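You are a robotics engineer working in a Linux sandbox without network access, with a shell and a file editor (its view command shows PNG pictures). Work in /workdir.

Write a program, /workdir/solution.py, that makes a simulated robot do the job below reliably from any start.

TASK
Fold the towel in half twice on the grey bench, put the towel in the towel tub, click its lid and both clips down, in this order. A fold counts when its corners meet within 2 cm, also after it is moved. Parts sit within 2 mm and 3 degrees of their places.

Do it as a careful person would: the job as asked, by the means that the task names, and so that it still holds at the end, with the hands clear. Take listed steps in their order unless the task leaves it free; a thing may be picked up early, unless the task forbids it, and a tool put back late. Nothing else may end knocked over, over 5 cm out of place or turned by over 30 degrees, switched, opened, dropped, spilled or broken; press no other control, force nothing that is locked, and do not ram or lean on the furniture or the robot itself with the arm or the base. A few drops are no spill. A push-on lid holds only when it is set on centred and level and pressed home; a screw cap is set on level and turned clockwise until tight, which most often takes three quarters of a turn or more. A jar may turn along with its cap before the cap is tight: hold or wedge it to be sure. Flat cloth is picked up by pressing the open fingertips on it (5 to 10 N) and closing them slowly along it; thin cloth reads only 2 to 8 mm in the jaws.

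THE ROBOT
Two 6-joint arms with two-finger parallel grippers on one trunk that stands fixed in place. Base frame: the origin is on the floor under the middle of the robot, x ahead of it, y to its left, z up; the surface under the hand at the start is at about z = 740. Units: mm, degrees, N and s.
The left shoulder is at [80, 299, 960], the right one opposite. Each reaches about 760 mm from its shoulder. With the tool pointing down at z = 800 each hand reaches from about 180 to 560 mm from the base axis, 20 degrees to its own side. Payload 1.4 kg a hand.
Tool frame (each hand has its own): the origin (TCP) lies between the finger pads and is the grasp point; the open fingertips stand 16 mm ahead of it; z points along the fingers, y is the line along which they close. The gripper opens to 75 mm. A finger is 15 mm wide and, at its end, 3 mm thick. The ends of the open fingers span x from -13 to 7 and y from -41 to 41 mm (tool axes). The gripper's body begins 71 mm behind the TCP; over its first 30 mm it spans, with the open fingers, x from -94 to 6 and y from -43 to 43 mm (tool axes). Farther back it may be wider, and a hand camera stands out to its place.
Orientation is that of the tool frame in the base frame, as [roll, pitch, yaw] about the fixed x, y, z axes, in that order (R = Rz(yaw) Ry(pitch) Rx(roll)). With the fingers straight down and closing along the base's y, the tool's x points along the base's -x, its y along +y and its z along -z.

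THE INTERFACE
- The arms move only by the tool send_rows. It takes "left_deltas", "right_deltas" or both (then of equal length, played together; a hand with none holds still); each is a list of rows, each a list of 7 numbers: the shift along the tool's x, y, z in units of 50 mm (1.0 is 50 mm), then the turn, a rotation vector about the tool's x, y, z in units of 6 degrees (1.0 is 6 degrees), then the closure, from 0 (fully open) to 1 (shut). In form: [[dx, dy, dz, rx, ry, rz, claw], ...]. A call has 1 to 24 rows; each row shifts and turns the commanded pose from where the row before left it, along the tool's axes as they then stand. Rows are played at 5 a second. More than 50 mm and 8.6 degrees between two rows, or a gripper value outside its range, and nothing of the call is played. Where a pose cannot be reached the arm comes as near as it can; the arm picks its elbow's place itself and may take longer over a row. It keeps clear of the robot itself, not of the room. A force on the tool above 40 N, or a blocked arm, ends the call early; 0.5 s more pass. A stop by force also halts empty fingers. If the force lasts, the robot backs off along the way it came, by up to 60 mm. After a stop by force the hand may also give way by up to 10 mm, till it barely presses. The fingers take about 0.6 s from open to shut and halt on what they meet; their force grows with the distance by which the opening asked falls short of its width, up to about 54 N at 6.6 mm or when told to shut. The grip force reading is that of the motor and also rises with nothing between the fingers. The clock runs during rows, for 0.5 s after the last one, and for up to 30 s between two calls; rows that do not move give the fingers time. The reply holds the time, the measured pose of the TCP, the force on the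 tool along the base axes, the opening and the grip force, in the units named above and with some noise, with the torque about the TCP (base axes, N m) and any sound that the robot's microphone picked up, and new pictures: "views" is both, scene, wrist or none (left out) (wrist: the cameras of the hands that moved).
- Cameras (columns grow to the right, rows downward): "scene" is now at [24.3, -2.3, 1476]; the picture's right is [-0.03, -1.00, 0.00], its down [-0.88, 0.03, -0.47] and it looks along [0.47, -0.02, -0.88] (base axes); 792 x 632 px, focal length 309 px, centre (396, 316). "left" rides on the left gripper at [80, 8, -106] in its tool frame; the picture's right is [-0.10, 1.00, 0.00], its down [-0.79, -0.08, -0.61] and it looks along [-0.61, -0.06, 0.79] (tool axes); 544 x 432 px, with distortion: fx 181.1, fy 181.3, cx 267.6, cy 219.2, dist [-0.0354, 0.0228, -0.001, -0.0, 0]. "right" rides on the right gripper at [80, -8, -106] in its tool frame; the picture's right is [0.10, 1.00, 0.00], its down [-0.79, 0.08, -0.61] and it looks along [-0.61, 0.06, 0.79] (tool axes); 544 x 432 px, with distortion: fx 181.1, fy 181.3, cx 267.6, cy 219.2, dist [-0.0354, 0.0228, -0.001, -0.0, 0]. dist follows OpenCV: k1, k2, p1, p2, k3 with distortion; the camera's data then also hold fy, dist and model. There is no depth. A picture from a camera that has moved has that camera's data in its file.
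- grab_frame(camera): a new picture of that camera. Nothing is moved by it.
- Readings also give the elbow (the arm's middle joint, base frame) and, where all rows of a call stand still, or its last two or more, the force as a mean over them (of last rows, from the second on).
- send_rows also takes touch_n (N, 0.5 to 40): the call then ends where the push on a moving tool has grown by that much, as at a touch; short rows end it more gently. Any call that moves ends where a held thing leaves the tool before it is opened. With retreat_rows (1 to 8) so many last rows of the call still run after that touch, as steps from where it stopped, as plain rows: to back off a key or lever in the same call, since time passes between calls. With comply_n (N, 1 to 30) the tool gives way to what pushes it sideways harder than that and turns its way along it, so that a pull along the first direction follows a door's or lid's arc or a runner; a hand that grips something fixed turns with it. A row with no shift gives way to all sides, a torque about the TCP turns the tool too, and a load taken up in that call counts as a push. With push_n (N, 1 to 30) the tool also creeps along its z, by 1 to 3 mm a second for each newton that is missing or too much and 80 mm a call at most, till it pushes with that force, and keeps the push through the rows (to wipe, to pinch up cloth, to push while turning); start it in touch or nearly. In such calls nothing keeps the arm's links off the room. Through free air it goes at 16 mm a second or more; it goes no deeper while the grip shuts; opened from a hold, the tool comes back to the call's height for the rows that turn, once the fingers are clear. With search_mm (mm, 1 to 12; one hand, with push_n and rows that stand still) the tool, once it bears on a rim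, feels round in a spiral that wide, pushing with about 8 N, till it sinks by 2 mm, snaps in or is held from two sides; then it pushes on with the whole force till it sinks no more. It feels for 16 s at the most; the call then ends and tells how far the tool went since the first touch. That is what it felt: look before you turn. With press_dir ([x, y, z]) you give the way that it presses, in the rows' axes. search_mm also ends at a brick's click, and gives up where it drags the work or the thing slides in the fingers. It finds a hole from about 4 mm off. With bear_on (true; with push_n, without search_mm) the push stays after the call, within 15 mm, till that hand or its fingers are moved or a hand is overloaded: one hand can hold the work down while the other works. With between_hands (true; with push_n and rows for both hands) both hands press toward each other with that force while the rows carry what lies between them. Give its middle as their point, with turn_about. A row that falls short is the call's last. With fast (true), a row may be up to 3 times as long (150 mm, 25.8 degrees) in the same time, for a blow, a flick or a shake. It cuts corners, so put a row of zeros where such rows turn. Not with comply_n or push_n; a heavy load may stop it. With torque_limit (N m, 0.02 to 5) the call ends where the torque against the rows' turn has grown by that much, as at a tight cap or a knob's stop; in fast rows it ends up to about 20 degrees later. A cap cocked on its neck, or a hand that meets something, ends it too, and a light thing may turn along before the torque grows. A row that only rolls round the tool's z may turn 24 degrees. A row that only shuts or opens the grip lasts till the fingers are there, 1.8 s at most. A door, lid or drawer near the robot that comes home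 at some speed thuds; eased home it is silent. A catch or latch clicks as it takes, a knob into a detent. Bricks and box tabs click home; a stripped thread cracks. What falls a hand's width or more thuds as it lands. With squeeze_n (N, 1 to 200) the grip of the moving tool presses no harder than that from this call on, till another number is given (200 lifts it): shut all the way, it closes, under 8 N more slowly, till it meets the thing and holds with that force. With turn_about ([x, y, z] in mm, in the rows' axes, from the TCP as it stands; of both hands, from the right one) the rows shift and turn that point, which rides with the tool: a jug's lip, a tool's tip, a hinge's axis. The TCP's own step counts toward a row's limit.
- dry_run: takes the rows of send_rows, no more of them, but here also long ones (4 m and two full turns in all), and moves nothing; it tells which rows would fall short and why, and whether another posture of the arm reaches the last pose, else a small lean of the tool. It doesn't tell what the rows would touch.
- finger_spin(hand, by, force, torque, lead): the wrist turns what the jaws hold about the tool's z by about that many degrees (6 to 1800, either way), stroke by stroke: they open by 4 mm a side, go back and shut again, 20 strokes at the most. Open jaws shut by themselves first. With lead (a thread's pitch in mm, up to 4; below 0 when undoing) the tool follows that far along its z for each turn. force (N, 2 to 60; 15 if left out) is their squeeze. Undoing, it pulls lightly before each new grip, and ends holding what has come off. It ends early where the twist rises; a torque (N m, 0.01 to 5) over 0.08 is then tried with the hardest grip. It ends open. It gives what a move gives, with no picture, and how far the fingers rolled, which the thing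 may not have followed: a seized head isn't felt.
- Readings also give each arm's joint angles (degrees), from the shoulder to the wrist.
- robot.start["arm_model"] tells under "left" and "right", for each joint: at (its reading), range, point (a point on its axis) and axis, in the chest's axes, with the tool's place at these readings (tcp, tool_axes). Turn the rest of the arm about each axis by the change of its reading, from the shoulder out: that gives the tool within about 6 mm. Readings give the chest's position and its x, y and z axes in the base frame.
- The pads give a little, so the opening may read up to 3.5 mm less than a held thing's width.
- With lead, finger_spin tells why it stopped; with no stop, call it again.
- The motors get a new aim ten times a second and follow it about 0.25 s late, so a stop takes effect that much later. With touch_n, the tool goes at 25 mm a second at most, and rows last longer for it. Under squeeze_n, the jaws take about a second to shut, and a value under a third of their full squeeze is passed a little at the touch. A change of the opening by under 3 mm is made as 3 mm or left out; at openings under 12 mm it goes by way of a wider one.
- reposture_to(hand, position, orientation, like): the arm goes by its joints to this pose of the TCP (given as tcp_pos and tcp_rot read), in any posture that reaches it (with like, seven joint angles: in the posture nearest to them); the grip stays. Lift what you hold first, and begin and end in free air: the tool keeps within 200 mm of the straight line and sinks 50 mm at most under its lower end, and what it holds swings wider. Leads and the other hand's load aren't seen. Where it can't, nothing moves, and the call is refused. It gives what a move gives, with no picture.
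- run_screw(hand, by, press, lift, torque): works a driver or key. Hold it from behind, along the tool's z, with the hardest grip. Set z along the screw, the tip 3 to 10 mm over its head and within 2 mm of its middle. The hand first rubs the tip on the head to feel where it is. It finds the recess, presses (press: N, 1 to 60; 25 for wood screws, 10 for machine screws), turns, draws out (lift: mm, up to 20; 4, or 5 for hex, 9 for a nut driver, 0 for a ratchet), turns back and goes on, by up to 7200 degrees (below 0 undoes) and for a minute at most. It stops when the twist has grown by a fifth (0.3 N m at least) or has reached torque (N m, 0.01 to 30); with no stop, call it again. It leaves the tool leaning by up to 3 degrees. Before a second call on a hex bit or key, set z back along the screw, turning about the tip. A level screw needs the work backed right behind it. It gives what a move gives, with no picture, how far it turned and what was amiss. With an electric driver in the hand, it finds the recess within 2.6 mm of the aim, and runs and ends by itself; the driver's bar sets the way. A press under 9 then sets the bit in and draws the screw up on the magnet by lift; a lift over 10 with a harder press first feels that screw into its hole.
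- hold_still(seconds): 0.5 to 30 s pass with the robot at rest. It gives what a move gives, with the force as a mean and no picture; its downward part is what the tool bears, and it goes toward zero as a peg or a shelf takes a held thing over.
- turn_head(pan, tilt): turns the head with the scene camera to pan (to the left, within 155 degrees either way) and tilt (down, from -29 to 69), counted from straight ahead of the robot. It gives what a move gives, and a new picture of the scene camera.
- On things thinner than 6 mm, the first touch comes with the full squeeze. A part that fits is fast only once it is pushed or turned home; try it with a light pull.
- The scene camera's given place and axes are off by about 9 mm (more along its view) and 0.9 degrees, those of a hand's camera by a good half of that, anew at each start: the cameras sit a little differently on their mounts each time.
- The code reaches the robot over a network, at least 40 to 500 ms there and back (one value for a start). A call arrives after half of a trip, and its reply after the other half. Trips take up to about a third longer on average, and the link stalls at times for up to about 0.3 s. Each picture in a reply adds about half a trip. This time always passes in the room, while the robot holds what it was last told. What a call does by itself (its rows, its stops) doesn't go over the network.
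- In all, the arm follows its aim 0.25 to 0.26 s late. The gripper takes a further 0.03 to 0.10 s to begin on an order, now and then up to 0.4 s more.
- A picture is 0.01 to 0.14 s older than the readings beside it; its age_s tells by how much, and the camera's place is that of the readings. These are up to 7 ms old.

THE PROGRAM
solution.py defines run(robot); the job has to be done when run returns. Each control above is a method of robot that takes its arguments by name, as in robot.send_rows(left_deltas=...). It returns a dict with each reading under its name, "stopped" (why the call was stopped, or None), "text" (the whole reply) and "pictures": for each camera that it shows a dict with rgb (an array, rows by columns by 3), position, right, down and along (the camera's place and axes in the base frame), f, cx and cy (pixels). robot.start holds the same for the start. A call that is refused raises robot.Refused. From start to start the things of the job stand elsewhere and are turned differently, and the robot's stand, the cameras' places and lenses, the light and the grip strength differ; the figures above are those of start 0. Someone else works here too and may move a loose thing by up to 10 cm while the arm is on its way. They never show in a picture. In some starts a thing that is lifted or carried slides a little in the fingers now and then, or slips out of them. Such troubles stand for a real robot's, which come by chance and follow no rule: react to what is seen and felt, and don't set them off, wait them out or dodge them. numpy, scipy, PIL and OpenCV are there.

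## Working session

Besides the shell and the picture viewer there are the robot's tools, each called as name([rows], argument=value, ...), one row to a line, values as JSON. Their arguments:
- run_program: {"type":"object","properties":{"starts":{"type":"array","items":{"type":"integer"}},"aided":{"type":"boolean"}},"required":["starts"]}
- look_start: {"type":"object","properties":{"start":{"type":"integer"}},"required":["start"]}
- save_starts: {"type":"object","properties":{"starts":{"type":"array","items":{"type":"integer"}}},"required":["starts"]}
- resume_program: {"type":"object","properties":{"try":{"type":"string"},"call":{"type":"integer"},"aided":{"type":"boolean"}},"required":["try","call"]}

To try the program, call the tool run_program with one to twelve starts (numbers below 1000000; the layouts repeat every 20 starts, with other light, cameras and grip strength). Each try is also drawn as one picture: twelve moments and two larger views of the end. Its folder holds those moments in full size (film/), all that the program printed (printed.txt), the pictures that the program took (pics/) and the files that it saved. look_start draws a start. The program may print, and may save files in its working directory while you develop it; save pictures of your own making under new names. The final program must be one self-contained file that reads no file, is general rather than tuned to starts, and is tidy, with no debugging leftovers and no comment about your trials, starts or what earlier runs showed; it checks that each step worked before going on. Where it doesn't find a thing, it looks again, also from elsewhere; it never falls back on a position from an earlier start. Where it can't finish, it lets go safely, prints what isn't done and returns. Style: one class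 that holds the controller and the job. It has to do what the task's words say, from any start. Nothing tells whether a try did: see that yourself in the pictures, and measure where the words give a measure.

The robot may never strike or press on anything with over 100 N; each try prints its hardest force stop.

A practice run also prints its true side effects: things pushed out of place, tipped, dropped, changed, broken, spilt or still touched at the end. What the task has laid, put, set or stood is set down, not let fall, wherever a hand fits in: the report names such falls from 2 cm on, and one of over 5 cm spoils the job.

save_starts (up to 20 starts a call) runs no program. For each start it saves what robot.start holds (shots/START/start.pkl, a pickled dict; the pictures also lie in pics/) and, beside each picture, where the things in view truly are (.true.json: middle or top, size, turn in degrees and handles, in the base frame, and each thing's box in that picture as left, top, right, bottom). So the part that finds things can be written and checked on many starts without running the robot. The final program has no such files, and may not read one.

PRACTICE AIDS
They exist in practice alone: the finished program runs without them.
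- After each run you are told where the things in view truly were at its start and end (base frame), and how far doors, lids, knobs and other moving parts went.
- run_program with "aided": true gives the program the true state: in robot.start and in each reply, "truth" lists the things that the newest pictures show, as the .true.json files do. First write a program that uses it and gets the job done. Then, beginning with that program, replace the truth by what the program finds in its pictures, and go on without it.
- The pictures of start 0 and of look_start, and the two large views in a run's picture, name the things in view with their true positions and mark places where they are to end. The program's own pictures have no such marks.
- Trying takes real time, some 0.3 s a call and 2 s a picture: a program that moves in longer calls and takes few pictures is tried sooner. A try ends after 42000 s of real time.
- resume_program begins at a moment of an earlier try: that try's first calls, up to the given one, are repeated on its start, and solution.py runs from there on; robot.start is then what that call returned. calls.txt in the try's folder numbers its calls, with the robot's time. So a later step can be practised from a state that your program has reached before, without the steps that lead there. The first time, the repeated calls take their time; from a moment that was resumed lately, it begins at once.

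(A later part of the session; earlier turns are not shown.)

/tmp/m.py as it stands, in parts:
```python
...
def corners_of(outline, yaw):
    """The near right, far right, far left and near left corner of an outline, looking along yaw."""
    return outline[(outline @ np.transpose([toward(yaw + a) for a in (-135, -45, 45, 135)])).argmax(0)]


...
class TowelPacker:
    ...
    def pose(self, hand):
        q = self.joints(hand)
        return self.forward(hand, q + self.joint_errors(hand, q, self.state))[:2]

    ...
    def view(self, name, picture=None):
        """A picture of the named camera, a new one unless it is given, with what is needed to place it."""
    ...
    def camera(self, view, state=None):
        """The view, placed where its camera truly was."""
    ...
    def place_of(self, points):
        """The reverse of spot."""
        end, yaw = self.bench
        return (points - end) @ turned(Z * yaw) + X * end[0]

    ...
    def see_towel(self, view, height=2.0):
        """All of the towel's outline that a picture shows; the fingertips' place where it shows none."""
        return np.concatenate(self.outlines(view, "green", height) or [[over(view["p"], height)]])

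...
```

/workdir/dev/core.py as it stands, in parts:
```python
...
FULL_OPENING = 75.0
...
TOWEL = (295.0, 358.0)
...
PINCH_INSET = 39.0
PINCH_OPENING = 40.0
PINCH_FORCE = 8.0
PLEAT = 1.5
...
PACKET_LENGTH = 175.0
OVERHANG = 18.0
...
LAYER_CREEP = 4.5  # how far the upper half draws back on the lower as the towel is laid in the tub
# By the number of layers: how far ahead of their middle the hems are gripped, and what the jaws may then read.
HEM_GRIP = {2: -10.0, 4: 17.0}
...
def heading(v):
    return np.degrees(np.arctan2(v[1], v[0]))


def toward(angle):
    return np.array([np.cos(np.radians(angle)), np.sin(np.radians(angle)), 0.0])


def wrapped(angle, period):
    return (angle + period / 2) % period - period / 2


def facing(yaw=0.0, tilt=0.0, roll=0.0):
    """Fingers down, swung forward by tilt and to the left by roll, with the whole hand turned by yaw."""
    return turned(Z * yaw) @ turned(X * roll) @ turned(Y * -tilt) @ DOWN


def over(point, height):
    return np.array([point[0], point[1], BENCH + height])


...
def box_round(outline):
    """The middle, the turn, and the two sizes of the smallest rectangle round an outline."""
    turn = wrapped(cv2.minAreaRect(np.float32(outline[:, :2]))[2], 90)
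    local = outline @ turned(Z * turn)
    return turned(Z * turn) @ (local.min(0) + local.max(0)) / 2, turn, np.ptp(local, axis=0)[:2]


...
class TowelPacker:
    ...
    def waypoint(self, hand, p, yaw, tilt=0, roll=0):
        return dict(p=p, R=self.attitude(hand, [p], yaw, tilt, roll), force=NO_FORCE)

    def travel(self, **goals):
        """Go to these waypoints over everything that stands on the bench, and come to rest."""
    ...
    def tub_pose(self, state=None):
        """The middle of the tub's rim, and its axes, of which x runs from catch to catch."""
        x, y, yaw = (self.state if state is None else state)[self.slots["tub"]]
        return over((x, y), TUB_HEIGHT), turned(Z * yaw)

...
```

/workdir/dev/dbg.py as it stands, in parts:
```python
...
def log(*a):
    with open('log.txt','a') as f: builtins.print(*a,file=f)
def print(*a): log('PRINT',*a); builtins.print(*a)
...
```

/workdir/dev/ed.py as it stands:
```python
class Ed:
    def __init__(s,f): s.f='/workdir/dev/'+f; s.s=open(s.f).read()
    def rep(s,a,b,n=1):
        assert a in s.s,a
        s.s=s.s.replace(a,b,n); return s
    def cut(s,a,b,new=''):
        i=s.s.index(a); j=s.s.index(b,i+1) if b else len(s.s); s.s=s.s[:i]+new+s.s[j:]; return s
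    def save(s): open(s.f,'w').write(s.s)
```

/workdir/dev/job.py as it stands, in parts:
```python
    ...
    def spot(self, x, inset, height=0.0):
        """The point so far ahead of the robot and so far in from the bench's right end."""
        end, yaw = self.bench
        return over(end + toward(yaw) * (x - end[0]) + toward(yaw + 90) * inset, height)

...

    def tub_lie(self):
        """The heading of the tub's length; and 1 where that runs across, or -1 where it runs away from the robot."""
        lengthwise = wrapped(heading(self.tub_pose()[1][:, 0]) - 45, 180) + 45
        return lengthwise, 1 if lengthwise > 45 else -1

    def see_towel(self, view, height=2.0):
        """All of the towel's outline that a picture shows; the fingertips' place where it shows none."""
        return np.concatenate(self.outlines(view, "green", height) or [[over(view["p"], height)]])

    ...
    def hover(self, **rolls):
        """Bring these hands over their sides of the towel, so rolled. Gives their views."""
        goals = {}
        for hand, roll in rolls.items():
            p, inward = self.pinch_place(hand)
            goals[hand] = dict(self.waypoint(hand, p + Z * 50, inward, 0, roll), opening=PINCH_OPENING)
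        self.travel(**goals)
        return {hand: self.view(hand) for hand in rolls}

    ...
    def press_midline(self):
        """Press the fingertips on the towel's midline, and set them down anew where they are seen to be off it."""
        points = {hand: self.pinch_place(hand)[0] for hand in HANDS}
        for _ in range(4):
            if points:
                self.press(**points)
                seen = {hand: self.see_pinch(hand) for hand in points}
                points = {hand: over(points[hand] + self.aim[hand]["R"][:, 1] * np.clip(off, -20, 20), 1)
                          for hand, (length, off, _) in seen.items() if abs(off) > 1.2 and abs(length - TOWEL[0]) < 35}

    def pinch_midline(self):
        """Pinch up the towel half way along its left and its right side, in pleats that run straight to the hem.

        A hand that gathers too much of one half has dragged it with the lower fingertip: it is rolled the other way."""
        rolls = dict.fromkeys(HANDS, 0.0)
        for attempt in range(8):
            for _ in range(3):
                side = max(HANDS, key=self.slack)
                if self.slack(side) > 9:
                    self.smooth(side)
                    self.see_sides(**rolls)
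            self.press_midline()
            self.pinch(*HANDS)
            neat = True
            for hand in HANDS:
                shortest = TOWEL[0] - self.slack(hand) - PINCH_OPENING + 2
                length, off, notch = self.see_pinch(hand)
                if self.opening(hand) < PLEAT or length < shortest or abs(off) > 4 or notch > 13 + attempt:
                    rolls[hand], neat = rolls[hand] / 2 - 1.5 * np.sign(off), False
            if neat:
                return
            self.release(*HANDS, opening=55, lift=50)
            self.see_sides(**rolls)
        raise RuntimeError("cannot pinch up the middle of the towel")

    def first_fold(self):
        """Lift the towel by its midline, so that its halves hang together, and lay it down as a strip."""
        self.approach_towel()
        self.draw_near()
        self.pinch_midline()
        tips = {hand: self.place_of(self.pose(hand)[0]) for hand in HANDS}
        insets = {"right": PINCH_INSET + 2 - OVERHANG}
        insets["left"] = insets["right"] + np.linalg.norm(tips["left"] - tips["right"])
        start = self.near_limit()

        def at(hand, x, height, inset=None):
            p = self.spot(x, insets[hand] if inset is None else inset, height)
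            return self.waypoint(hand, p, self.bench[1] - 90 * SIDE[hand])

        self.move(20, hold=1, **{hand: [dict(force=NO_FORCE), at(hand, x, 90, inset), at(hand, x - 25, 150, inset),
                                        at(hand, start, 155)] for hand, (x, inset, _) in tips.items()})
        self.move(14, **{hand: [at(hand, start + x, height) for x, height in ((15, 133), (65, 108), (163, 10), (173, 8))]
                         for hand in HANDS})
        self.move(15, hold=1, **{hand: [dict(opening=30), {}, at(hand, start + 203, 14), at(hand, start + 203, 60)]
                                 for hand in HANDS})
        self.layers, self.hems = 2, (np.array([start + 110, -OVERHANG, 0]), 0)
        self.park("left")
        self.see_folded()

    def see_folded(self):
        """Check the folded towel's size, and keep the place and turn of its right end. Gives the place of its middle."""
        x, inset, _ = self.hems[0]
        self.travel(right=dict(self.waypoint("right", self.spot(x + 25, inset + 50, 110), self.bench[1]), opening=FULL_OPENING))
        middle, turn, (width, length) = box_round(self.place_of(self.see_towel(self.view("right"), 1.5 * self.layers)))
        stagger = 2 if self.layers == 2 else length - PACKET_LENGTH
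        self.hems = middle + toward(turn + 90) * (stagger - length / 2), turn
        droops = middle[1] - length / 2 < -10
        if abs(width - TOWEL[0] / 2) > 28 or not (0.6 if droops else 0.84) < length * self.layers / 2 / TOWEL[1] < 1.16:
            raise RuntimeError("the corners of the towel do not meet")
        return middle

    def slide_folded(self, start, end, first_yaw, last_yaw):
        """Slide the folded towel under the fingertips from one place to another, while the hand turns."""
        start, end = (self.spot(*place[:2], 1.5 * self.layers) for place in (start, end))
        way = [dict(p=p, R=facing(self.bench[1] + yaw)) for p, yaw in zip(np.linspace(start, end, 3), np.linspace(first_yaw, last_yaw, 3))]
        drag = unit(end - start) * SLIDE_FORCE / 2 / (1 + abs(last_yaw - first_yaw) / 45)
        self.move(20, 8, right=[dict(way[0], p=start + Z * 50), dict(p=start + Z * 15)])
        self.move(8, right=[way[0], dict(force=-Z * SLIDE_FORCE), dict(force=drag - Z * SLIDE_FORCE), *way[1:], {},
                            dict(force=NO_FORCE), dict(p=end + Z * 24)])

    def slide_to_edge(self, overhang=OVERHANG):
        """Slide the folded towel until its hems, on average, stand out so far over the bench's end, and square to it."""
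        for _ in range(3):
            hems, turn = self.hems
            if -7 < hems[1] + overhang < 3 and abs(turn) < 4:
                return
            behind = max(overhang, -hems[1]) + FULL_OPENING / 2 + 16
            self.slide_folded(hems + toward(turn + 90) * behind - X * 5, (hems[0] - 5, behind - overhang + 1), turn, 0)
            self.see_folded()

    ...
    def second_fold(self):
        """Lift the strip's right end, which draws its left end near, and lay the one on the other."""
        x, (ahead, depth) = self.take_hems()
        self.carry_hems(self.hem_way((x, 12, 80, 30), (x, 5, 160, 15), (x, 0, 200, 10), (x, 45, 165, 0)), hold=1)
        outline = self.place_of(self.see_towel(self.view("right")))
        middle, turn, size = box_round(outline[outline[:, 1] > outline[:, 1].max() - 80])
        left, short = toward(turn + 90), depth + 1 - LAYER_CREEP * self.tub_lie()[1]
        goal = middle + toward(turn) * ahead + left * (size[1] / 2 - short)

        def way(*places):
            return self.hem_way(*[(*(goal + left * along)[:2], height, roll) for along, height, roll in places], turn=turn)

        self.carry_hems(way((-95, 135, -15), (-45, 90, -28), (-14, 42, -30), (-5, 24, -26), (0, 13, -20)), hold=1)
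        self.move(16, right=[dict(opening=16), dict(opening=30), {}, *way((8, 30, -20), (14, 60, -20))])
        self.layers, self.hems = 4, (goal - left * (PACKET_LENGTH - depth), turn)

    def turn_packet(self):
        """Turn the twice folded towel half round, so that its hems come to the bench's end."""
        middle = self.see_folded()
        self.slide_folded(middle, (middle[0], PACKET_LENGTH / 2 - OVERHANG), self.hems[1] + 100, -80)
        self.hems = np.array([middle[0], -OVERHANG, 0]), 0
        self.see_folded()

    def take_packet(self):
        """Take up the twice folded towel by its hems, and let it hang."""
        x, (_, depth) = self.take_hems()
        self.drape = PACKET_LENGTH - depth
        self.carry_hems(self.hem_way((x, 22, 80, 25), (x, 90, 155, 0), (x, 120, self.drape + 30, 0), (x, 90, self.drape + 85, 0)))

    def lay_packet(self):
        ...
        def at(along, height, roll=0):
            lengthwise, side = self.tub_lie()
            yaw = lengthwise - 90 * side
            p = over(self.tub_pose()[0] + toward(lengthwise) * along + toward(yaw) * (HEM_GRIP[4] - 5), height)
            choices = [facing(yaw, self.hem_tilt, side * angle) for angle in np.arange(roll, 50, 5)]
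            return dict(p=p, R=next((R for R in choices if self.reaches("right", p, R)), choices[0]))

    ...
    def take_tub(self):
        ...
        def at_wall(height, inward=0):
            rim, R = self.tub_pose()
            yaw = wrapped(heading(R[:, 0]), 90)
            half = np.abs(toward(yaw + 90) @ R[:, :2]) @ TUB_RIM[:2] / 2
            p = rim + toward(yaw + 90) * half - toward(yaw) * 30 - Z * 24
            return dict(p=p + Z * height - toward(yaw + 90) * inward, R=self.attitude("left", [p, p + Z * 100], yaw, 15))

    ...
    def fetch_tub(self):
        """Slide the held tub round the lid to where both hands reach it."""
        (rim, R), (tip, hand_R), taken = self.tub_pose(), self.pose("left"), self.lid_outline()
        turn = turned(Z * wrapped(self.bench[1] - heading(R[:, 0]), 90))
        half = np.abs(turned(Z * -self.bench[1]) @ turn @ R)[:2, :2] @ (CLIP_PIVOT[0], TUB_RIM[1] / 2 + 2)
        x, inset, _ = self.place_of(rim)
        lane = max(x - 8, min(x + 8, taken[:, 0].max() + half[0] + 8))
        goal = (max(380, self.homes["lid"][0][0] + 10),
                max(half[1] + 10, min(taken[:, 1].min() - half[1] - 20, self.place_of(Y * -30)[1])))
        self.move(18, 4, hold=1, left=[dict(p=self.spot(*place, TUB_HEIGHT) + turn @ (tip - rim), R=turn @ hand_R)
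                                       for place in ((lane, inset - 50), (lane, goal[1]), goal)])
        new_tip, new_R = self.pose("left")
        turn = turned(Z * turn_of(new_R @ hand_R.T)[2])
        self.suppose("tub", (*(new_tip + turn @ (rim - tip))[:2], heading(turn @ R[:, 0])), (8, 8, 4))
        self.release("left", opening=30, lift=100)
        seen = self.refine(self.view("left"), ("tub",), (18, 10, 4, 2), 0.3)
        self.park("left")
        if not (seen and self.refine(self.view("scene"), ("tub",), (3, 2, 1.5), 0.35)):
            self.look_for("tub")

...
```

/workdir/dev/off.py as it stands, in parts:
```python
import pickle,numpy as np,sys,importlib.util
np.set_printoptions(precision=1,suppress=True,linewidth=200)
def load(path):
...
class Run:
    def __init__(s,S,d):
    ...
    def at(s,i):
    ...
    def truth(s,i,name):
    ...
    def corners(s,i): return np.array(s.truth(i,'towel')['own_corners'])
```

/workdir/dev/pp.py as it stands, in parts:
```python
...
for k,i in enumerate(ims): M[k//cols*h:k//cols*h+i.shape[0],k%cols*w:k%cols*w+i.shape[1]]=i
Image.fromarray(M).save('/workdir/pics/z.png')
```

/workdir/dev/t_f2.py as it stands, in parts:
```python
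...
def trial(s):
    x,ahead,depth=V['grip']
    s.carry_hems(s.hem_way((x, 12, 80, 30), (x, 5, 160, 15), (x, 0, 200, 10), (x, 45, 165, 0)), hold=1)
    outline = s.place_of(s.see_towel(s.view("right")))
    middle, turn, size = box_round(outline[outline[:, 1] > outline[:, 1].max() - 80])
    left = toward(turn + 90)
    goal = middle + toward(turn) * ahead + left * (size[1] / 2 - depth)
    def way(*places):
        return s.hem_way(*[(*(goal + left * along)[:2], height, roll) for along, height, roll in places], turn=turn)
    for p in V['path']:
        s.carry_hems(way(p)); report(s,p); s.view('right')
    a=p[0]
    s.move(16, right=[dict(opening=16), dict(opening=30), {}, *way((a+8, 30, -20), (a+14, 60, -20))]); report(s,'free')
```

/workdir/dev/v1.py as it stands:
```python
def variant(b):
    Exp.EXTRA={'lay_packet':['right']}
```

resume_program(try="034_start135", call=41, aided=true)

```text
start 135: the program ran to its end; ended at 117 s after 16 calls; force stops 0; side effects: none; picture: runs/041_start135/film.png
truly, at the start (base frame, mm): towel middle [518.0, -155.0, 742.0], its own corners [[375.0, -332.0, 743.0], [656.0, -332.0, 741.0], [667.0, 20.0, 741.0], [372.0, 21.0, 741.0]], 94% lying open; grey bench top [569.0, 300.0, 740.0], turned -90.0 degrees; towel tub top [696.0, 251.0, 744.0], turned 6.0 degrees; towel tub middle [696.0, 251.0, 769.0], turned 6.0 degrees; blue tub lid middle [429.0, 185.0, 758.0], turned -84.0 degrees; right tub clip middle [442.0, 53.0, 754.0], turned to 99.9 degrees (shut 0.0, open 100.0); crumpled t-shirt middle [472.0, 495.0, 770.0], its own corners (two of the hem, then the upper outer ends) [[395.0, 515.0, 742.0], [461.0, 466.0, 744.0], [460.0, 409.0, 741.0], [417.0, 584.0, 741.0]], the middle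 of its top edge [571.0, 470.0, 749.0], 18% lying open; left tub clip middle [416.0, 316.0, 754.0], turned to 99.9 degrees (shut 0.0, open 100.0); folded orange t-shirt middle [472.0, 785.0, 771.0], turned -89.0 degrees
truly, at the end (base frame, mm): towel middle [439.0, -200.0, 745.0], its own corners [[366.0, -99.0, 741.0], [372.0, -108.0, 744.0], [371.0, -127.0, 741.0], [364.0, -132.0, 742.0]], 27% lying open; grey bench top [569.0, 300.0, 740.0], turned -90.0 degrees; towel tub top [696.0, 251.0, 744.0], turned 6.0 degrees; towel tub middle [696.0, 251.0, 769.0], turned 6.0 degrees; blue tub lid middle [429.0, 185.0, 758.0], turned -84.0 degrees; right tub clip middle [442.0, 53.0, 754.0], turned to 99.9 degrees (shut 0.0, open 100.0); crumpled t-shirt middle [472.0, 495.0, 770.0], its own corners (two of the hem, then the upper outer ends) [[395.0, 515.0, 742.0], [461.0, 466.0, 744.0], [460.0, 409.0, 741.0], [417.0, 584.0, 741.0]], the middle of its top edge [571.0, 470.0, 749.0], 18% lying open; left tub clip middle [416.0, 316.0, 754.0], turned to 99.9 degrees (shut 0.0, open 100.0); folded orange t-shirt middle [472.0, 785.0, 771.0], turned -89.0 degrees; folded orange t-shirt middle [481.0, 778.0, 750.0], turned -91.0 degrees; putty eraser middle [415.0, -165.0, 386.0], turned -82.0 degrees; picking board middle [489.0, -155.0, 374.0], turned -90.0 degrees
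truly, parts that move: right tub clip turns from 0 (shut) to 100 (open) degrees: 99.9 at the start, 99.9 to 99.9 on the way, 99.9 at the end; left tub clip turns from 0 (shut) to 100 (open) degrees: 99.9 at the start, 99.9 to 99.9 on the way, 99.9 at the end
(-95, 150, -15) y (130 125 232 227) x (363 372 367 361) fold (52 59) out -102.0 top 162
(-55, 132, -25) y (174 168 232 227) x (364 372 367 361) fold (60 64) out -58.5 top 144
(-20, 105, -35) y (214 207 232 227) x (367 375 367 361) fold (70 71) out -18.9 top 113
(10, 70, -40) y (239 232 232 227) x (368 375 367 361) fold (71 73) out 6.1 top 78
(25, 40, -35) y (253 242 232 227) x (372 375 367 361) fold (71 75) out 18.1 top 50
(33, 13, -20) y (259 251 234 228) x (365 373 367 361) fold (73 80) out 24.1 top 25
free y (261 252 233 228) x (363 369 368 361) fold (72 78) out 26.0 top 24
```

```bash
cd /workdir/dev && cat > n8.py <<'EOF'
import sys,re,glob,pickle,numpy as np,os
from off import *
os.system('cat core.py job.py > /tmp/m.py'); S=load('/tmp/m.py'); D=[]
for d in [d for b in sys.argv[1:] for d in sorted(glob.glob(f'/workdir/runs/{b}_start*'))]:
    txt=open(d+'/log.txt').read(); I=lambda n:[int(m) for m in re.findall(r'#(\d+) t\d+ r\d+ %s '%n,txt)]
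    k=I('second_fold')
    if not k: continue
    R=Run(S,d.split('/')[-1]); B=R.b
    def at(i): B.__dict__.update(pickle.loads(R.snaps[i])); R.at(i)
    def look(i,h): at(i); v=R.view(i+1); cam=B.camera(v); return B.place_of(B.see_towel(v,h)),B.place_of(R.corners(i)),B.place_of(cam['p'])
    a=[i for i in I('see_folded') if i<k[0]][-1]; g=[i for i in I('take_hems') if i<k[0]][-2]
    e=dict(name=d[-12:-9]+d[-4:]); e['o1'],e['c1'],e['p1']=look(a,3); e['o2'],e['c2'],e['p2']=look(k[0],2)
    at(g); e['tip']=B.place_of(B.pose('right')[0]); e['cg']=B.place_of(R.corners(g)); at(k[-2]); e['goal']=B.place_of(B.aim['right']['p']); e['end']=B.place_of(B.pose('right')[0]); e['c3']=B.place_of(R.corners(k[-1])); D.append(e)
pickle.dump(D,open('/tmp/f2.pkl','wb'))
EOF
python3 n8.py 034 035; cat > n9.py <<'EOF'
import pickle,numpy as np,matplotlib; matplotlib.use('Agg'); import matplotlib.pyplot as P
D=pickle.load(open('/tmp/f2.pkl','rb')); f,ax=P.subplots(2,11,figsize=(16,9),sharey=True)
for e,a in zip(D,ax.flat):
    o=e['o1']; t=e['tip']; a.plot(o[:,1],o[:,0]-t[0],'g.',ms=1); a.plot(e['c1'][:2,1],e['c1'][:2,0]-t[0],'rx'); a.plot(t[1],0,'ko'); a.set_xlim(-35,10); a.set_title(e['name'],size=9); a.grid()
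P.tight_layout(); P.savefig('/workdir/pics/z.png',dpi=80)
EOF
python3 n9.py
```

```text
Traceback (most recent call last):
  File "/workdir/dev/n9.py", line 1, in <module>
    import pickle,numpy as np,matplotlib; matplotlib.use('Agg'); import matplotlib.pyplot as P
    ^^^^^^^^^^^^^^^^^^^^^^^^^^^^^^^^^^^^
ModuleNotFoundError: No module named 'matplotlib'
```

```bash
cd /workdir/dev && cat > n9.py <<'EOF'
import pickle,numpy as np,cv2
from off import *
S=load('/tmp/m.py'); D=pickle.load(open('/tmp/f2.pkl','rb')); rows=[]
for e in D:
    o,t,o2=e['o1'],e['tip'],e['o2']
    near=o[(o[:,0]<t[0]-40)&(o[:,1]>0)&(o[:,1]<170)]; turn=-np.degrees(np.polyfit(near[:,1],near[:,0],1)[0])
    hem=[t[1]-o[np.abs(o[:,0]-t[0]-k)<4,1].min() for k in(-60,-30,0,30,70)]
    c=S.corners_of(o,0)[0]; c2=S.corners_of(o2,0)[3]
    n2=o2[(o2[:,0]<c2[0]+12)&(o2[:,1]>c2[1]-60)&(o2[:,1]<c2[1]-8)]; turn2=-np.degrees(np.polyfit(n2[:,1],n2[:,0],1)[0])
    le=[o2[np.abs(o2[:,0]-c2[0]-k)<4,1].max()-e['goal'][1] for k in(15,45,75)]
    c3=e['c3']; out=(c3[0,1]+c3[1,1]-c3[2,1]-c3[3,1])/2; side=(c3[0,0]+c3[1,0]-c3[2,0]-c3[3,0])/2
    sh=(e['cg']-e['c1'])[:2,1].mean()
    print(e['name'],'z%4.1f turn %4.1f %4.1f'%(t[2],turn,turn2),'hem',np.array(hem).round(),'corner %.0f'%(t[1]-c[1]),'left',np.array(le).round(),'corner %.0f'%(c2[1]-e['goal'][1]),'out %.1f'%out,'droop %.0f shift %.1f'%(e['c1'][:2,2].mean(),sh),'side %.0f'%(side-(c[0]-t[0]+e['goal'][0]-c2[0])))
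    if e['name'][-3:] not in('141','148','145','158'): rows.append([out,t[2],turn,turn2,*hem,t[1]-c[1],*le,c2[1]-e['goal'][1],e['c1'][:2,2].mean(),e['name'][:3]=='035'])
A=np.array(rows); out=A[:,0]
for n,r in(('corner',out-A[:,9]+A[:,13]),('near',out-A[:,4]+A[:,10]),('mid',out-A[:,6]+A[:,12]),('mid/near',out-A[:,6]+A[:,10])):
    print(n,r.round(),'mean %.1f sd %.1f'%(r.mean(),r.std()),'corr z,turn,droop,b',np.round([10*np.corrcoef(r,A[:,j])[0,1] for j in(1,2,14,15)]))
EOF
python3 n9.py
```

```text
034t107 z 8.7 turn  0.4 -2.8 hem [19. 16. 17. 16. 17.] corner 19 left [28. 25. 24.] corner 22 out -5.5 droop 1 shift -1.5 side 4
034t118 z 2.8 turn  2.7  1.9 hem [21. 18. 17. 16. 15.] corner 20 left [12. 12. 13.] corner 4 out -8.9 droop 0 shift 0.0 side -9
034t120 z 6.9 turn -0.3 -2.7 hem [21. 18. 19. 18. 19.] corner 20 left [20. 19. 18.] corner 15 out 2.0 droop -1 shift -4.0 side 3
034t122 z 9.7 turn  0.9  0.7 hem [21. 19. 18. 18. 19.] corner 21 left [15. 16. 16.] corner 8 out 2.5 droop -2 shift -2.6 side -4
034t125 z 3.7 turn  3.9  2.4 hem [22. 17. 17. 15. 14.] corner 21 left [19. 21. 21.] corner 13 out -8.0 droop -2 shift -1.0 side -4
034t126 z 9.9 turn  0.4 -0.1 hem [23. 21. 21. 20. 21.] corner 23 left [28. 27. 27.] corner 25 out -2.5 droop -2 shift -2.5 side 3
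034t129 z 3.2 turn -0.5 -3.5 hem [17. 15. 15. 15. 17.] corner 16 left [20. 17. 15.] corner 13 out -5.5 droop 2 shift -2.5 side 1
034t132 z 3.8 turn  3.6  0.1 hem [22. 19. 18. 16. 12.] corner 22 left [16. 17. 17.] corner 11 out -1.0 droop 3 shift -5.9 side -6
034t133 z 3.1 turn  5.0  6.2 hem [21. 17. 14. 12. 10.] corner 20 left [17. 19. 22.] corner 10 out -7.5 droop 1 shift -1.0 side -1
034t135 z 5.0 turn  2.8  0.0 hem [23. 18. 18. 16. 18.] corner 22 left [27. 26. 26.] corner 20 out -15.5 droop -4 shift -2.5 side -0
034t137 z 5.5 turn  1.3 -1.2 hem [18. 15. 15. 14. 15.] corner 17 left [14. 13. 12.] corner 10 out -4.1 droop -0 shift -2.0 side -3
035t123 z 7.7 turn -1.0 -1.4 hem [22. 20. 20. 20. 23.] corner 22 left [19. 18. 17.] corner 18 out 6.4 droop 0 shift -3.6 side 3
035t140 z 6.6 turn  0.1 -1.4 hem [18. 16. 15. 14. 14.] corner 17 left [15. 14. 12.] corner 10 out 2.0 droop 0 shift -3.0 side -1
035t141 z 6.0 turn -3.0  8.0 hem [15. 15. 17. 18. 21.] corner 15 left [-10.  12.   8.] corner -12 out 14.5 droop 2 shift -4.0 side -11
035t144 z 5.5 turn  2.7  2.1 hem [22. 20. 19. 18. 17.] corner 22 left [15. 15. 16.] corner 9 out 11.0 droop 0 shift -4.5 side -4
035t145 z 1.3 turn  1.4  1.4 hem [23. 20. 19. 17. 20.] corner 23 left [27. 26. 26.] corner 26 out 8.7 droop -5 shift -4.4 side 11
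035t148 z 5.3 turn  1.8 -0.8 hem [25. 21. 21. 20. 21.] corner 24 left [27. 26. 26.] corner 23 out 11.2 droop -0 shift 0.0 side 7
035t149 z 4.6 turn  1.1 -1.0 hem [19. 17. 16. 13. 12.] corner 19 left [15. 13. 11.] corner 14 out 2.3 droop 2 shift 1.0 side 6
035t151 z 7.2 turn  1.8  0.6 hem [24. 21. 20. 17. 16.] corner 24 left [26. 25. 24.] corner 25 out 3.4 droop -1 shift -5.1 side 4
035t155 z 3.1 turn  2.0  0.3 hem [23. 19. 18. 16. 17.] corner 22 left [24. 24. 24.] corner 20 out -8.0 droop -1 shift -1.5 side -3
035t157 z 6.5 turn  2.4  0.4 hem [21. 18. 18. 17. 16.] corner 20 left [14. 14. 14.] corner 10 out 1.0 droop 0 shift -2.5 side -4
035t158 z 2.3 turn -1.1 -2.0 hem [13. 13. 14. 14. 15.] corner 12 left [10.  9.  9.] corner 9 out 0.0 droop 2 shift -1.5 side 1
corner [ -2. -26.  -4. -10. -16.  -1.  -9. -11. -17. -17. -11.   2.  -5.  -2.  -3.   5. -10.  -9.] mean -8.1 sd 7.6 corr z,turn,droop,b [ 6. -6.  1.  5.]
near [  3. -18.   2.  -3. -10.   2.  -3.  -7. -12. -11.  -7.   3.  -1.   4.  -2.   6.  -7.  -6.] mean -3.7 sd 6.3 corr z,turn,droop,b [ 7. -6.  1.  4.]
mid [  2. -13.   1.   1.  -3.   3.  -6.  -2.   0.  -7.  -7.   4.  -0.   8.  -2.   8.  -2.  -3.] mean -1.1 sd 5.1 corr z,turn,droop,b [ 6. -2. -0.  4.]
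mid/near [  5. -14.   3.  -0.  -5.   4.  -1.  -2.  -5.  -7.  -5.   6.   2.   7.   2.  10.  -2.  -4.] mean -0.3 sd 5.6 corr z,turn,droop,b [ 6. -5.  0.  5.]
```

```bash
cd /workdir/dev && python3 pm.py 3 150,20,450,260 1.45 041/135:6,8,10,12,14 036/155:12
```

```text
(no output)
```

View /workdir/pics/z.png

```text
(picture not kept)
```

```bash
cd /workdir/dev && python3 - <<'EOF'
from ed import Ed
Ed('core.py').rep("PINCH_OPENING = 40.0\n","PINCH_OPENING = 39.0\nPINCH_SKEW = 10.0  # makes up for the way the towel's halves shear apart as they hang\n").cut("LAYER_CREEP","# By the number","LAYER_CREEP = 4.0  # the upper half is laid so much short, as it creeps out when the towel is laid in the tub\n").save()
e=Ed('job.py')
e.rep("self.waypoint(hand, p + Z * 50, inward, 0, roll)","self.waypoint(hand, p + Z * 50, inward + PINCH_SKEW, 0, roll)").rep("- PINCH_OPENING + 2","- PINCH_OPENING - 3")
e.rep("PINCH_INSET + 2 - OVERHANG","PINCH_INSET + 4 - OVERHANG").rep("if -7 < hems[1]","if -5 < hems[1]")
e.cut("    def tub_lie(self):","    def see_towel")
e.cut("    def see_folded(self):","    def slide_folded",'''    def see_folded(self):
        """Check the folded towel's size, and keep the place and turn of its hems. Gives the place of its middle."""
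        hems, expected = self.hems
        x, inset, _ = hems + toward(expected + 90) * 50
        self.travel(right=dict(self.waypoint("right", self.spot(x + 25, inset, 110), self.bench[1]), opening=FULL_OPENING))
        middle, turn, size = box_round(self.place_of(self.see_towel(self.view("right"), 1.5 * self.layers)))
        turn = expected + 45 + wrapped(turn + 90 * (size[0] > size[1]) - expected - 45, 180)
        width, length = sorted(size)
        stagger = 0 if self.layers == 2 else length - PACKET_LENGTH
        self.hems = middle + toward(turn + 90) * (stagger - length / 2), turn
        droops = self.hems[0][1] < -10
        if abs(width - TOWEL[0] / 2) > 28 or not (0.6 if droops else 0.84) < length * self.layers / 2 / TOWEL[1] < 1.16:
            raise RuntimeError("the corners of the towel do not meet")
        return middle

''')
e.rep("left, short = toward(turn + 90), depth + 1 - LAYER_CREEP * self.tub_lie()[1]\n","left = toward(turn + 90)\n").rep("(size[1] / 2 - short)","(size[1] / 2 - depth - LAYER_CREEP)")
e.rep("(goal - left * (PACKET_LENGTH - depth), turn)","(goal + left * depth, turn + 180)")
e.cut("        middle = self.see_folded()\n        self.slide_folded(middle","    def take_packet",'''        for _ in range(4):
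            middle, turn = self.see_folded(), self.hems[1]
            if abs(turn) < 15:
                return
            self.slide_folded(middle, (middle[0], PACKET_LENGTH / 2 - OVERHANG), 10 + turn / 2, 10 - turn / 2)
            self.hems = np.array([middle[0], -OVERHANG, 0]), 0
        raise RuntimeError("cannot turn the folded towel")

''')
e.rep("""            lengthwise, side = self.tub_lie()
            yaw = lengthwise - 90 * side
            p = over(self.tub_pose()[0] + toward(lengthwise) * along + toward(yaw) * (HEM_GRIP[4] - 5), height)
            choices = [facing(yaw, self.hem_tilt, side * angle)""","""            rim, R = self.tub_pose()
            yaw = wrapped(heading(R[:, 1]) - 45, 180) + 45
            p = over(rim + toward(yaw - 90) * along + toward(yaw) * (HEM_GRIP[4] - 5), height)
            choices = [facing(yaw, self.hem_tilt, -angle)""").rep("self.place_of(Y * -30)","self.place_of(Y * -60)")
e.save()
EOF
python3 mock.py 2>&1 | cut -c1-150 | sed "s/'set_lid.*//"; sh mk.sh v1.py; python3 smoke2.py 2>&1 | tail -3
```

```text
0 t231 home [-12.   0.] 0 ['lay_packet: T*[380. -65.] tilt 15/14', 
1 t230 home [-11.   0.] -0 ['lay_packet: T*[380. -60.] tilt 15/14', 
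2 t235 home [-11.   0.] -0 ['lay_packet: T*[ 380. -114.] tilt 15/14', 
3 t254 home [-10.   0.] 0 ['lay_packet: T*[ 399. -138.] tilt 15/14', 
4 t229 home [-12.   0.] -0 ['lay_packet: T*[ 380. -125.] tilt 15/14', 
5 t243 home [-12.  -0.] 0 ['park: stand left [341.1  86.1 894.8]', 'lay_packet: T*[390. -60.] tilt 15/14', 
6 t236 home [-11.   0.] -0 ['carry_hems: stand right [322.4 -99.8 792.5]', 'lay_packet: T*[ 380. -108.] tilt 15/14', 
7 t236 home [-12.   0.] -0 ['carry_hems: stand right [ 329.7 -117.7  802.5]', 'lay_packet: T*[ 380. -126.] tilt 15/14', 
8 t239 home [-11.   0.] -0 ['carry_hems: stand right [322.4 -64.8 792.5]', 'lay_packet: T*[380. -73.] tilt 15/14', 
9 t251 home [-11.  -0.] 0 ['lay_packet: T*[394. -60.] tilt 15/14', 
10 t229 home [-10.  -0.] -0 ['lay_packet: T*[ 380. -133.] tilt 15/14', 
11 t253 home [-11.   0.] -0 ['lay_packet: T*[ 397. -102.] tilt 15/14', 
12 t231 home [-11.   0.] -0 ['lay_packet: T*[380. -65.] tilt 15/14', 
13 t238 home [-11.  -0.] 0 ['lay_packet: T*[397. -60.] tilt 15/14', 
14 t238 home [-12.   0.] -0 ['lay_packet: T*[390. -71.] tilt 15/14', 
15 t255 home [-10.   0.] -0 ['lay_packet: T*[439. -97.] tilt 15/14', 
16 t230 home [-11.   0.] -0 ['lay_packet: T*[380. -65.] tilt 15/14', 
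17 t238 home [-12.   0.] -0 ['lay_packet: T*[ 380. -138.] tilt 15/14', 
18 t252 home [-11.  -0.] 0 ['lay_packet: T*[400. -60.] tilt 15/14', 
19 t237 home [-10.   0.] -0 ['lay_packet: T*[ 380. -145.] tilt 15/14', 
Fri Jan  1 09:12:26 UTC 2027
smoke ok up to call 9
```

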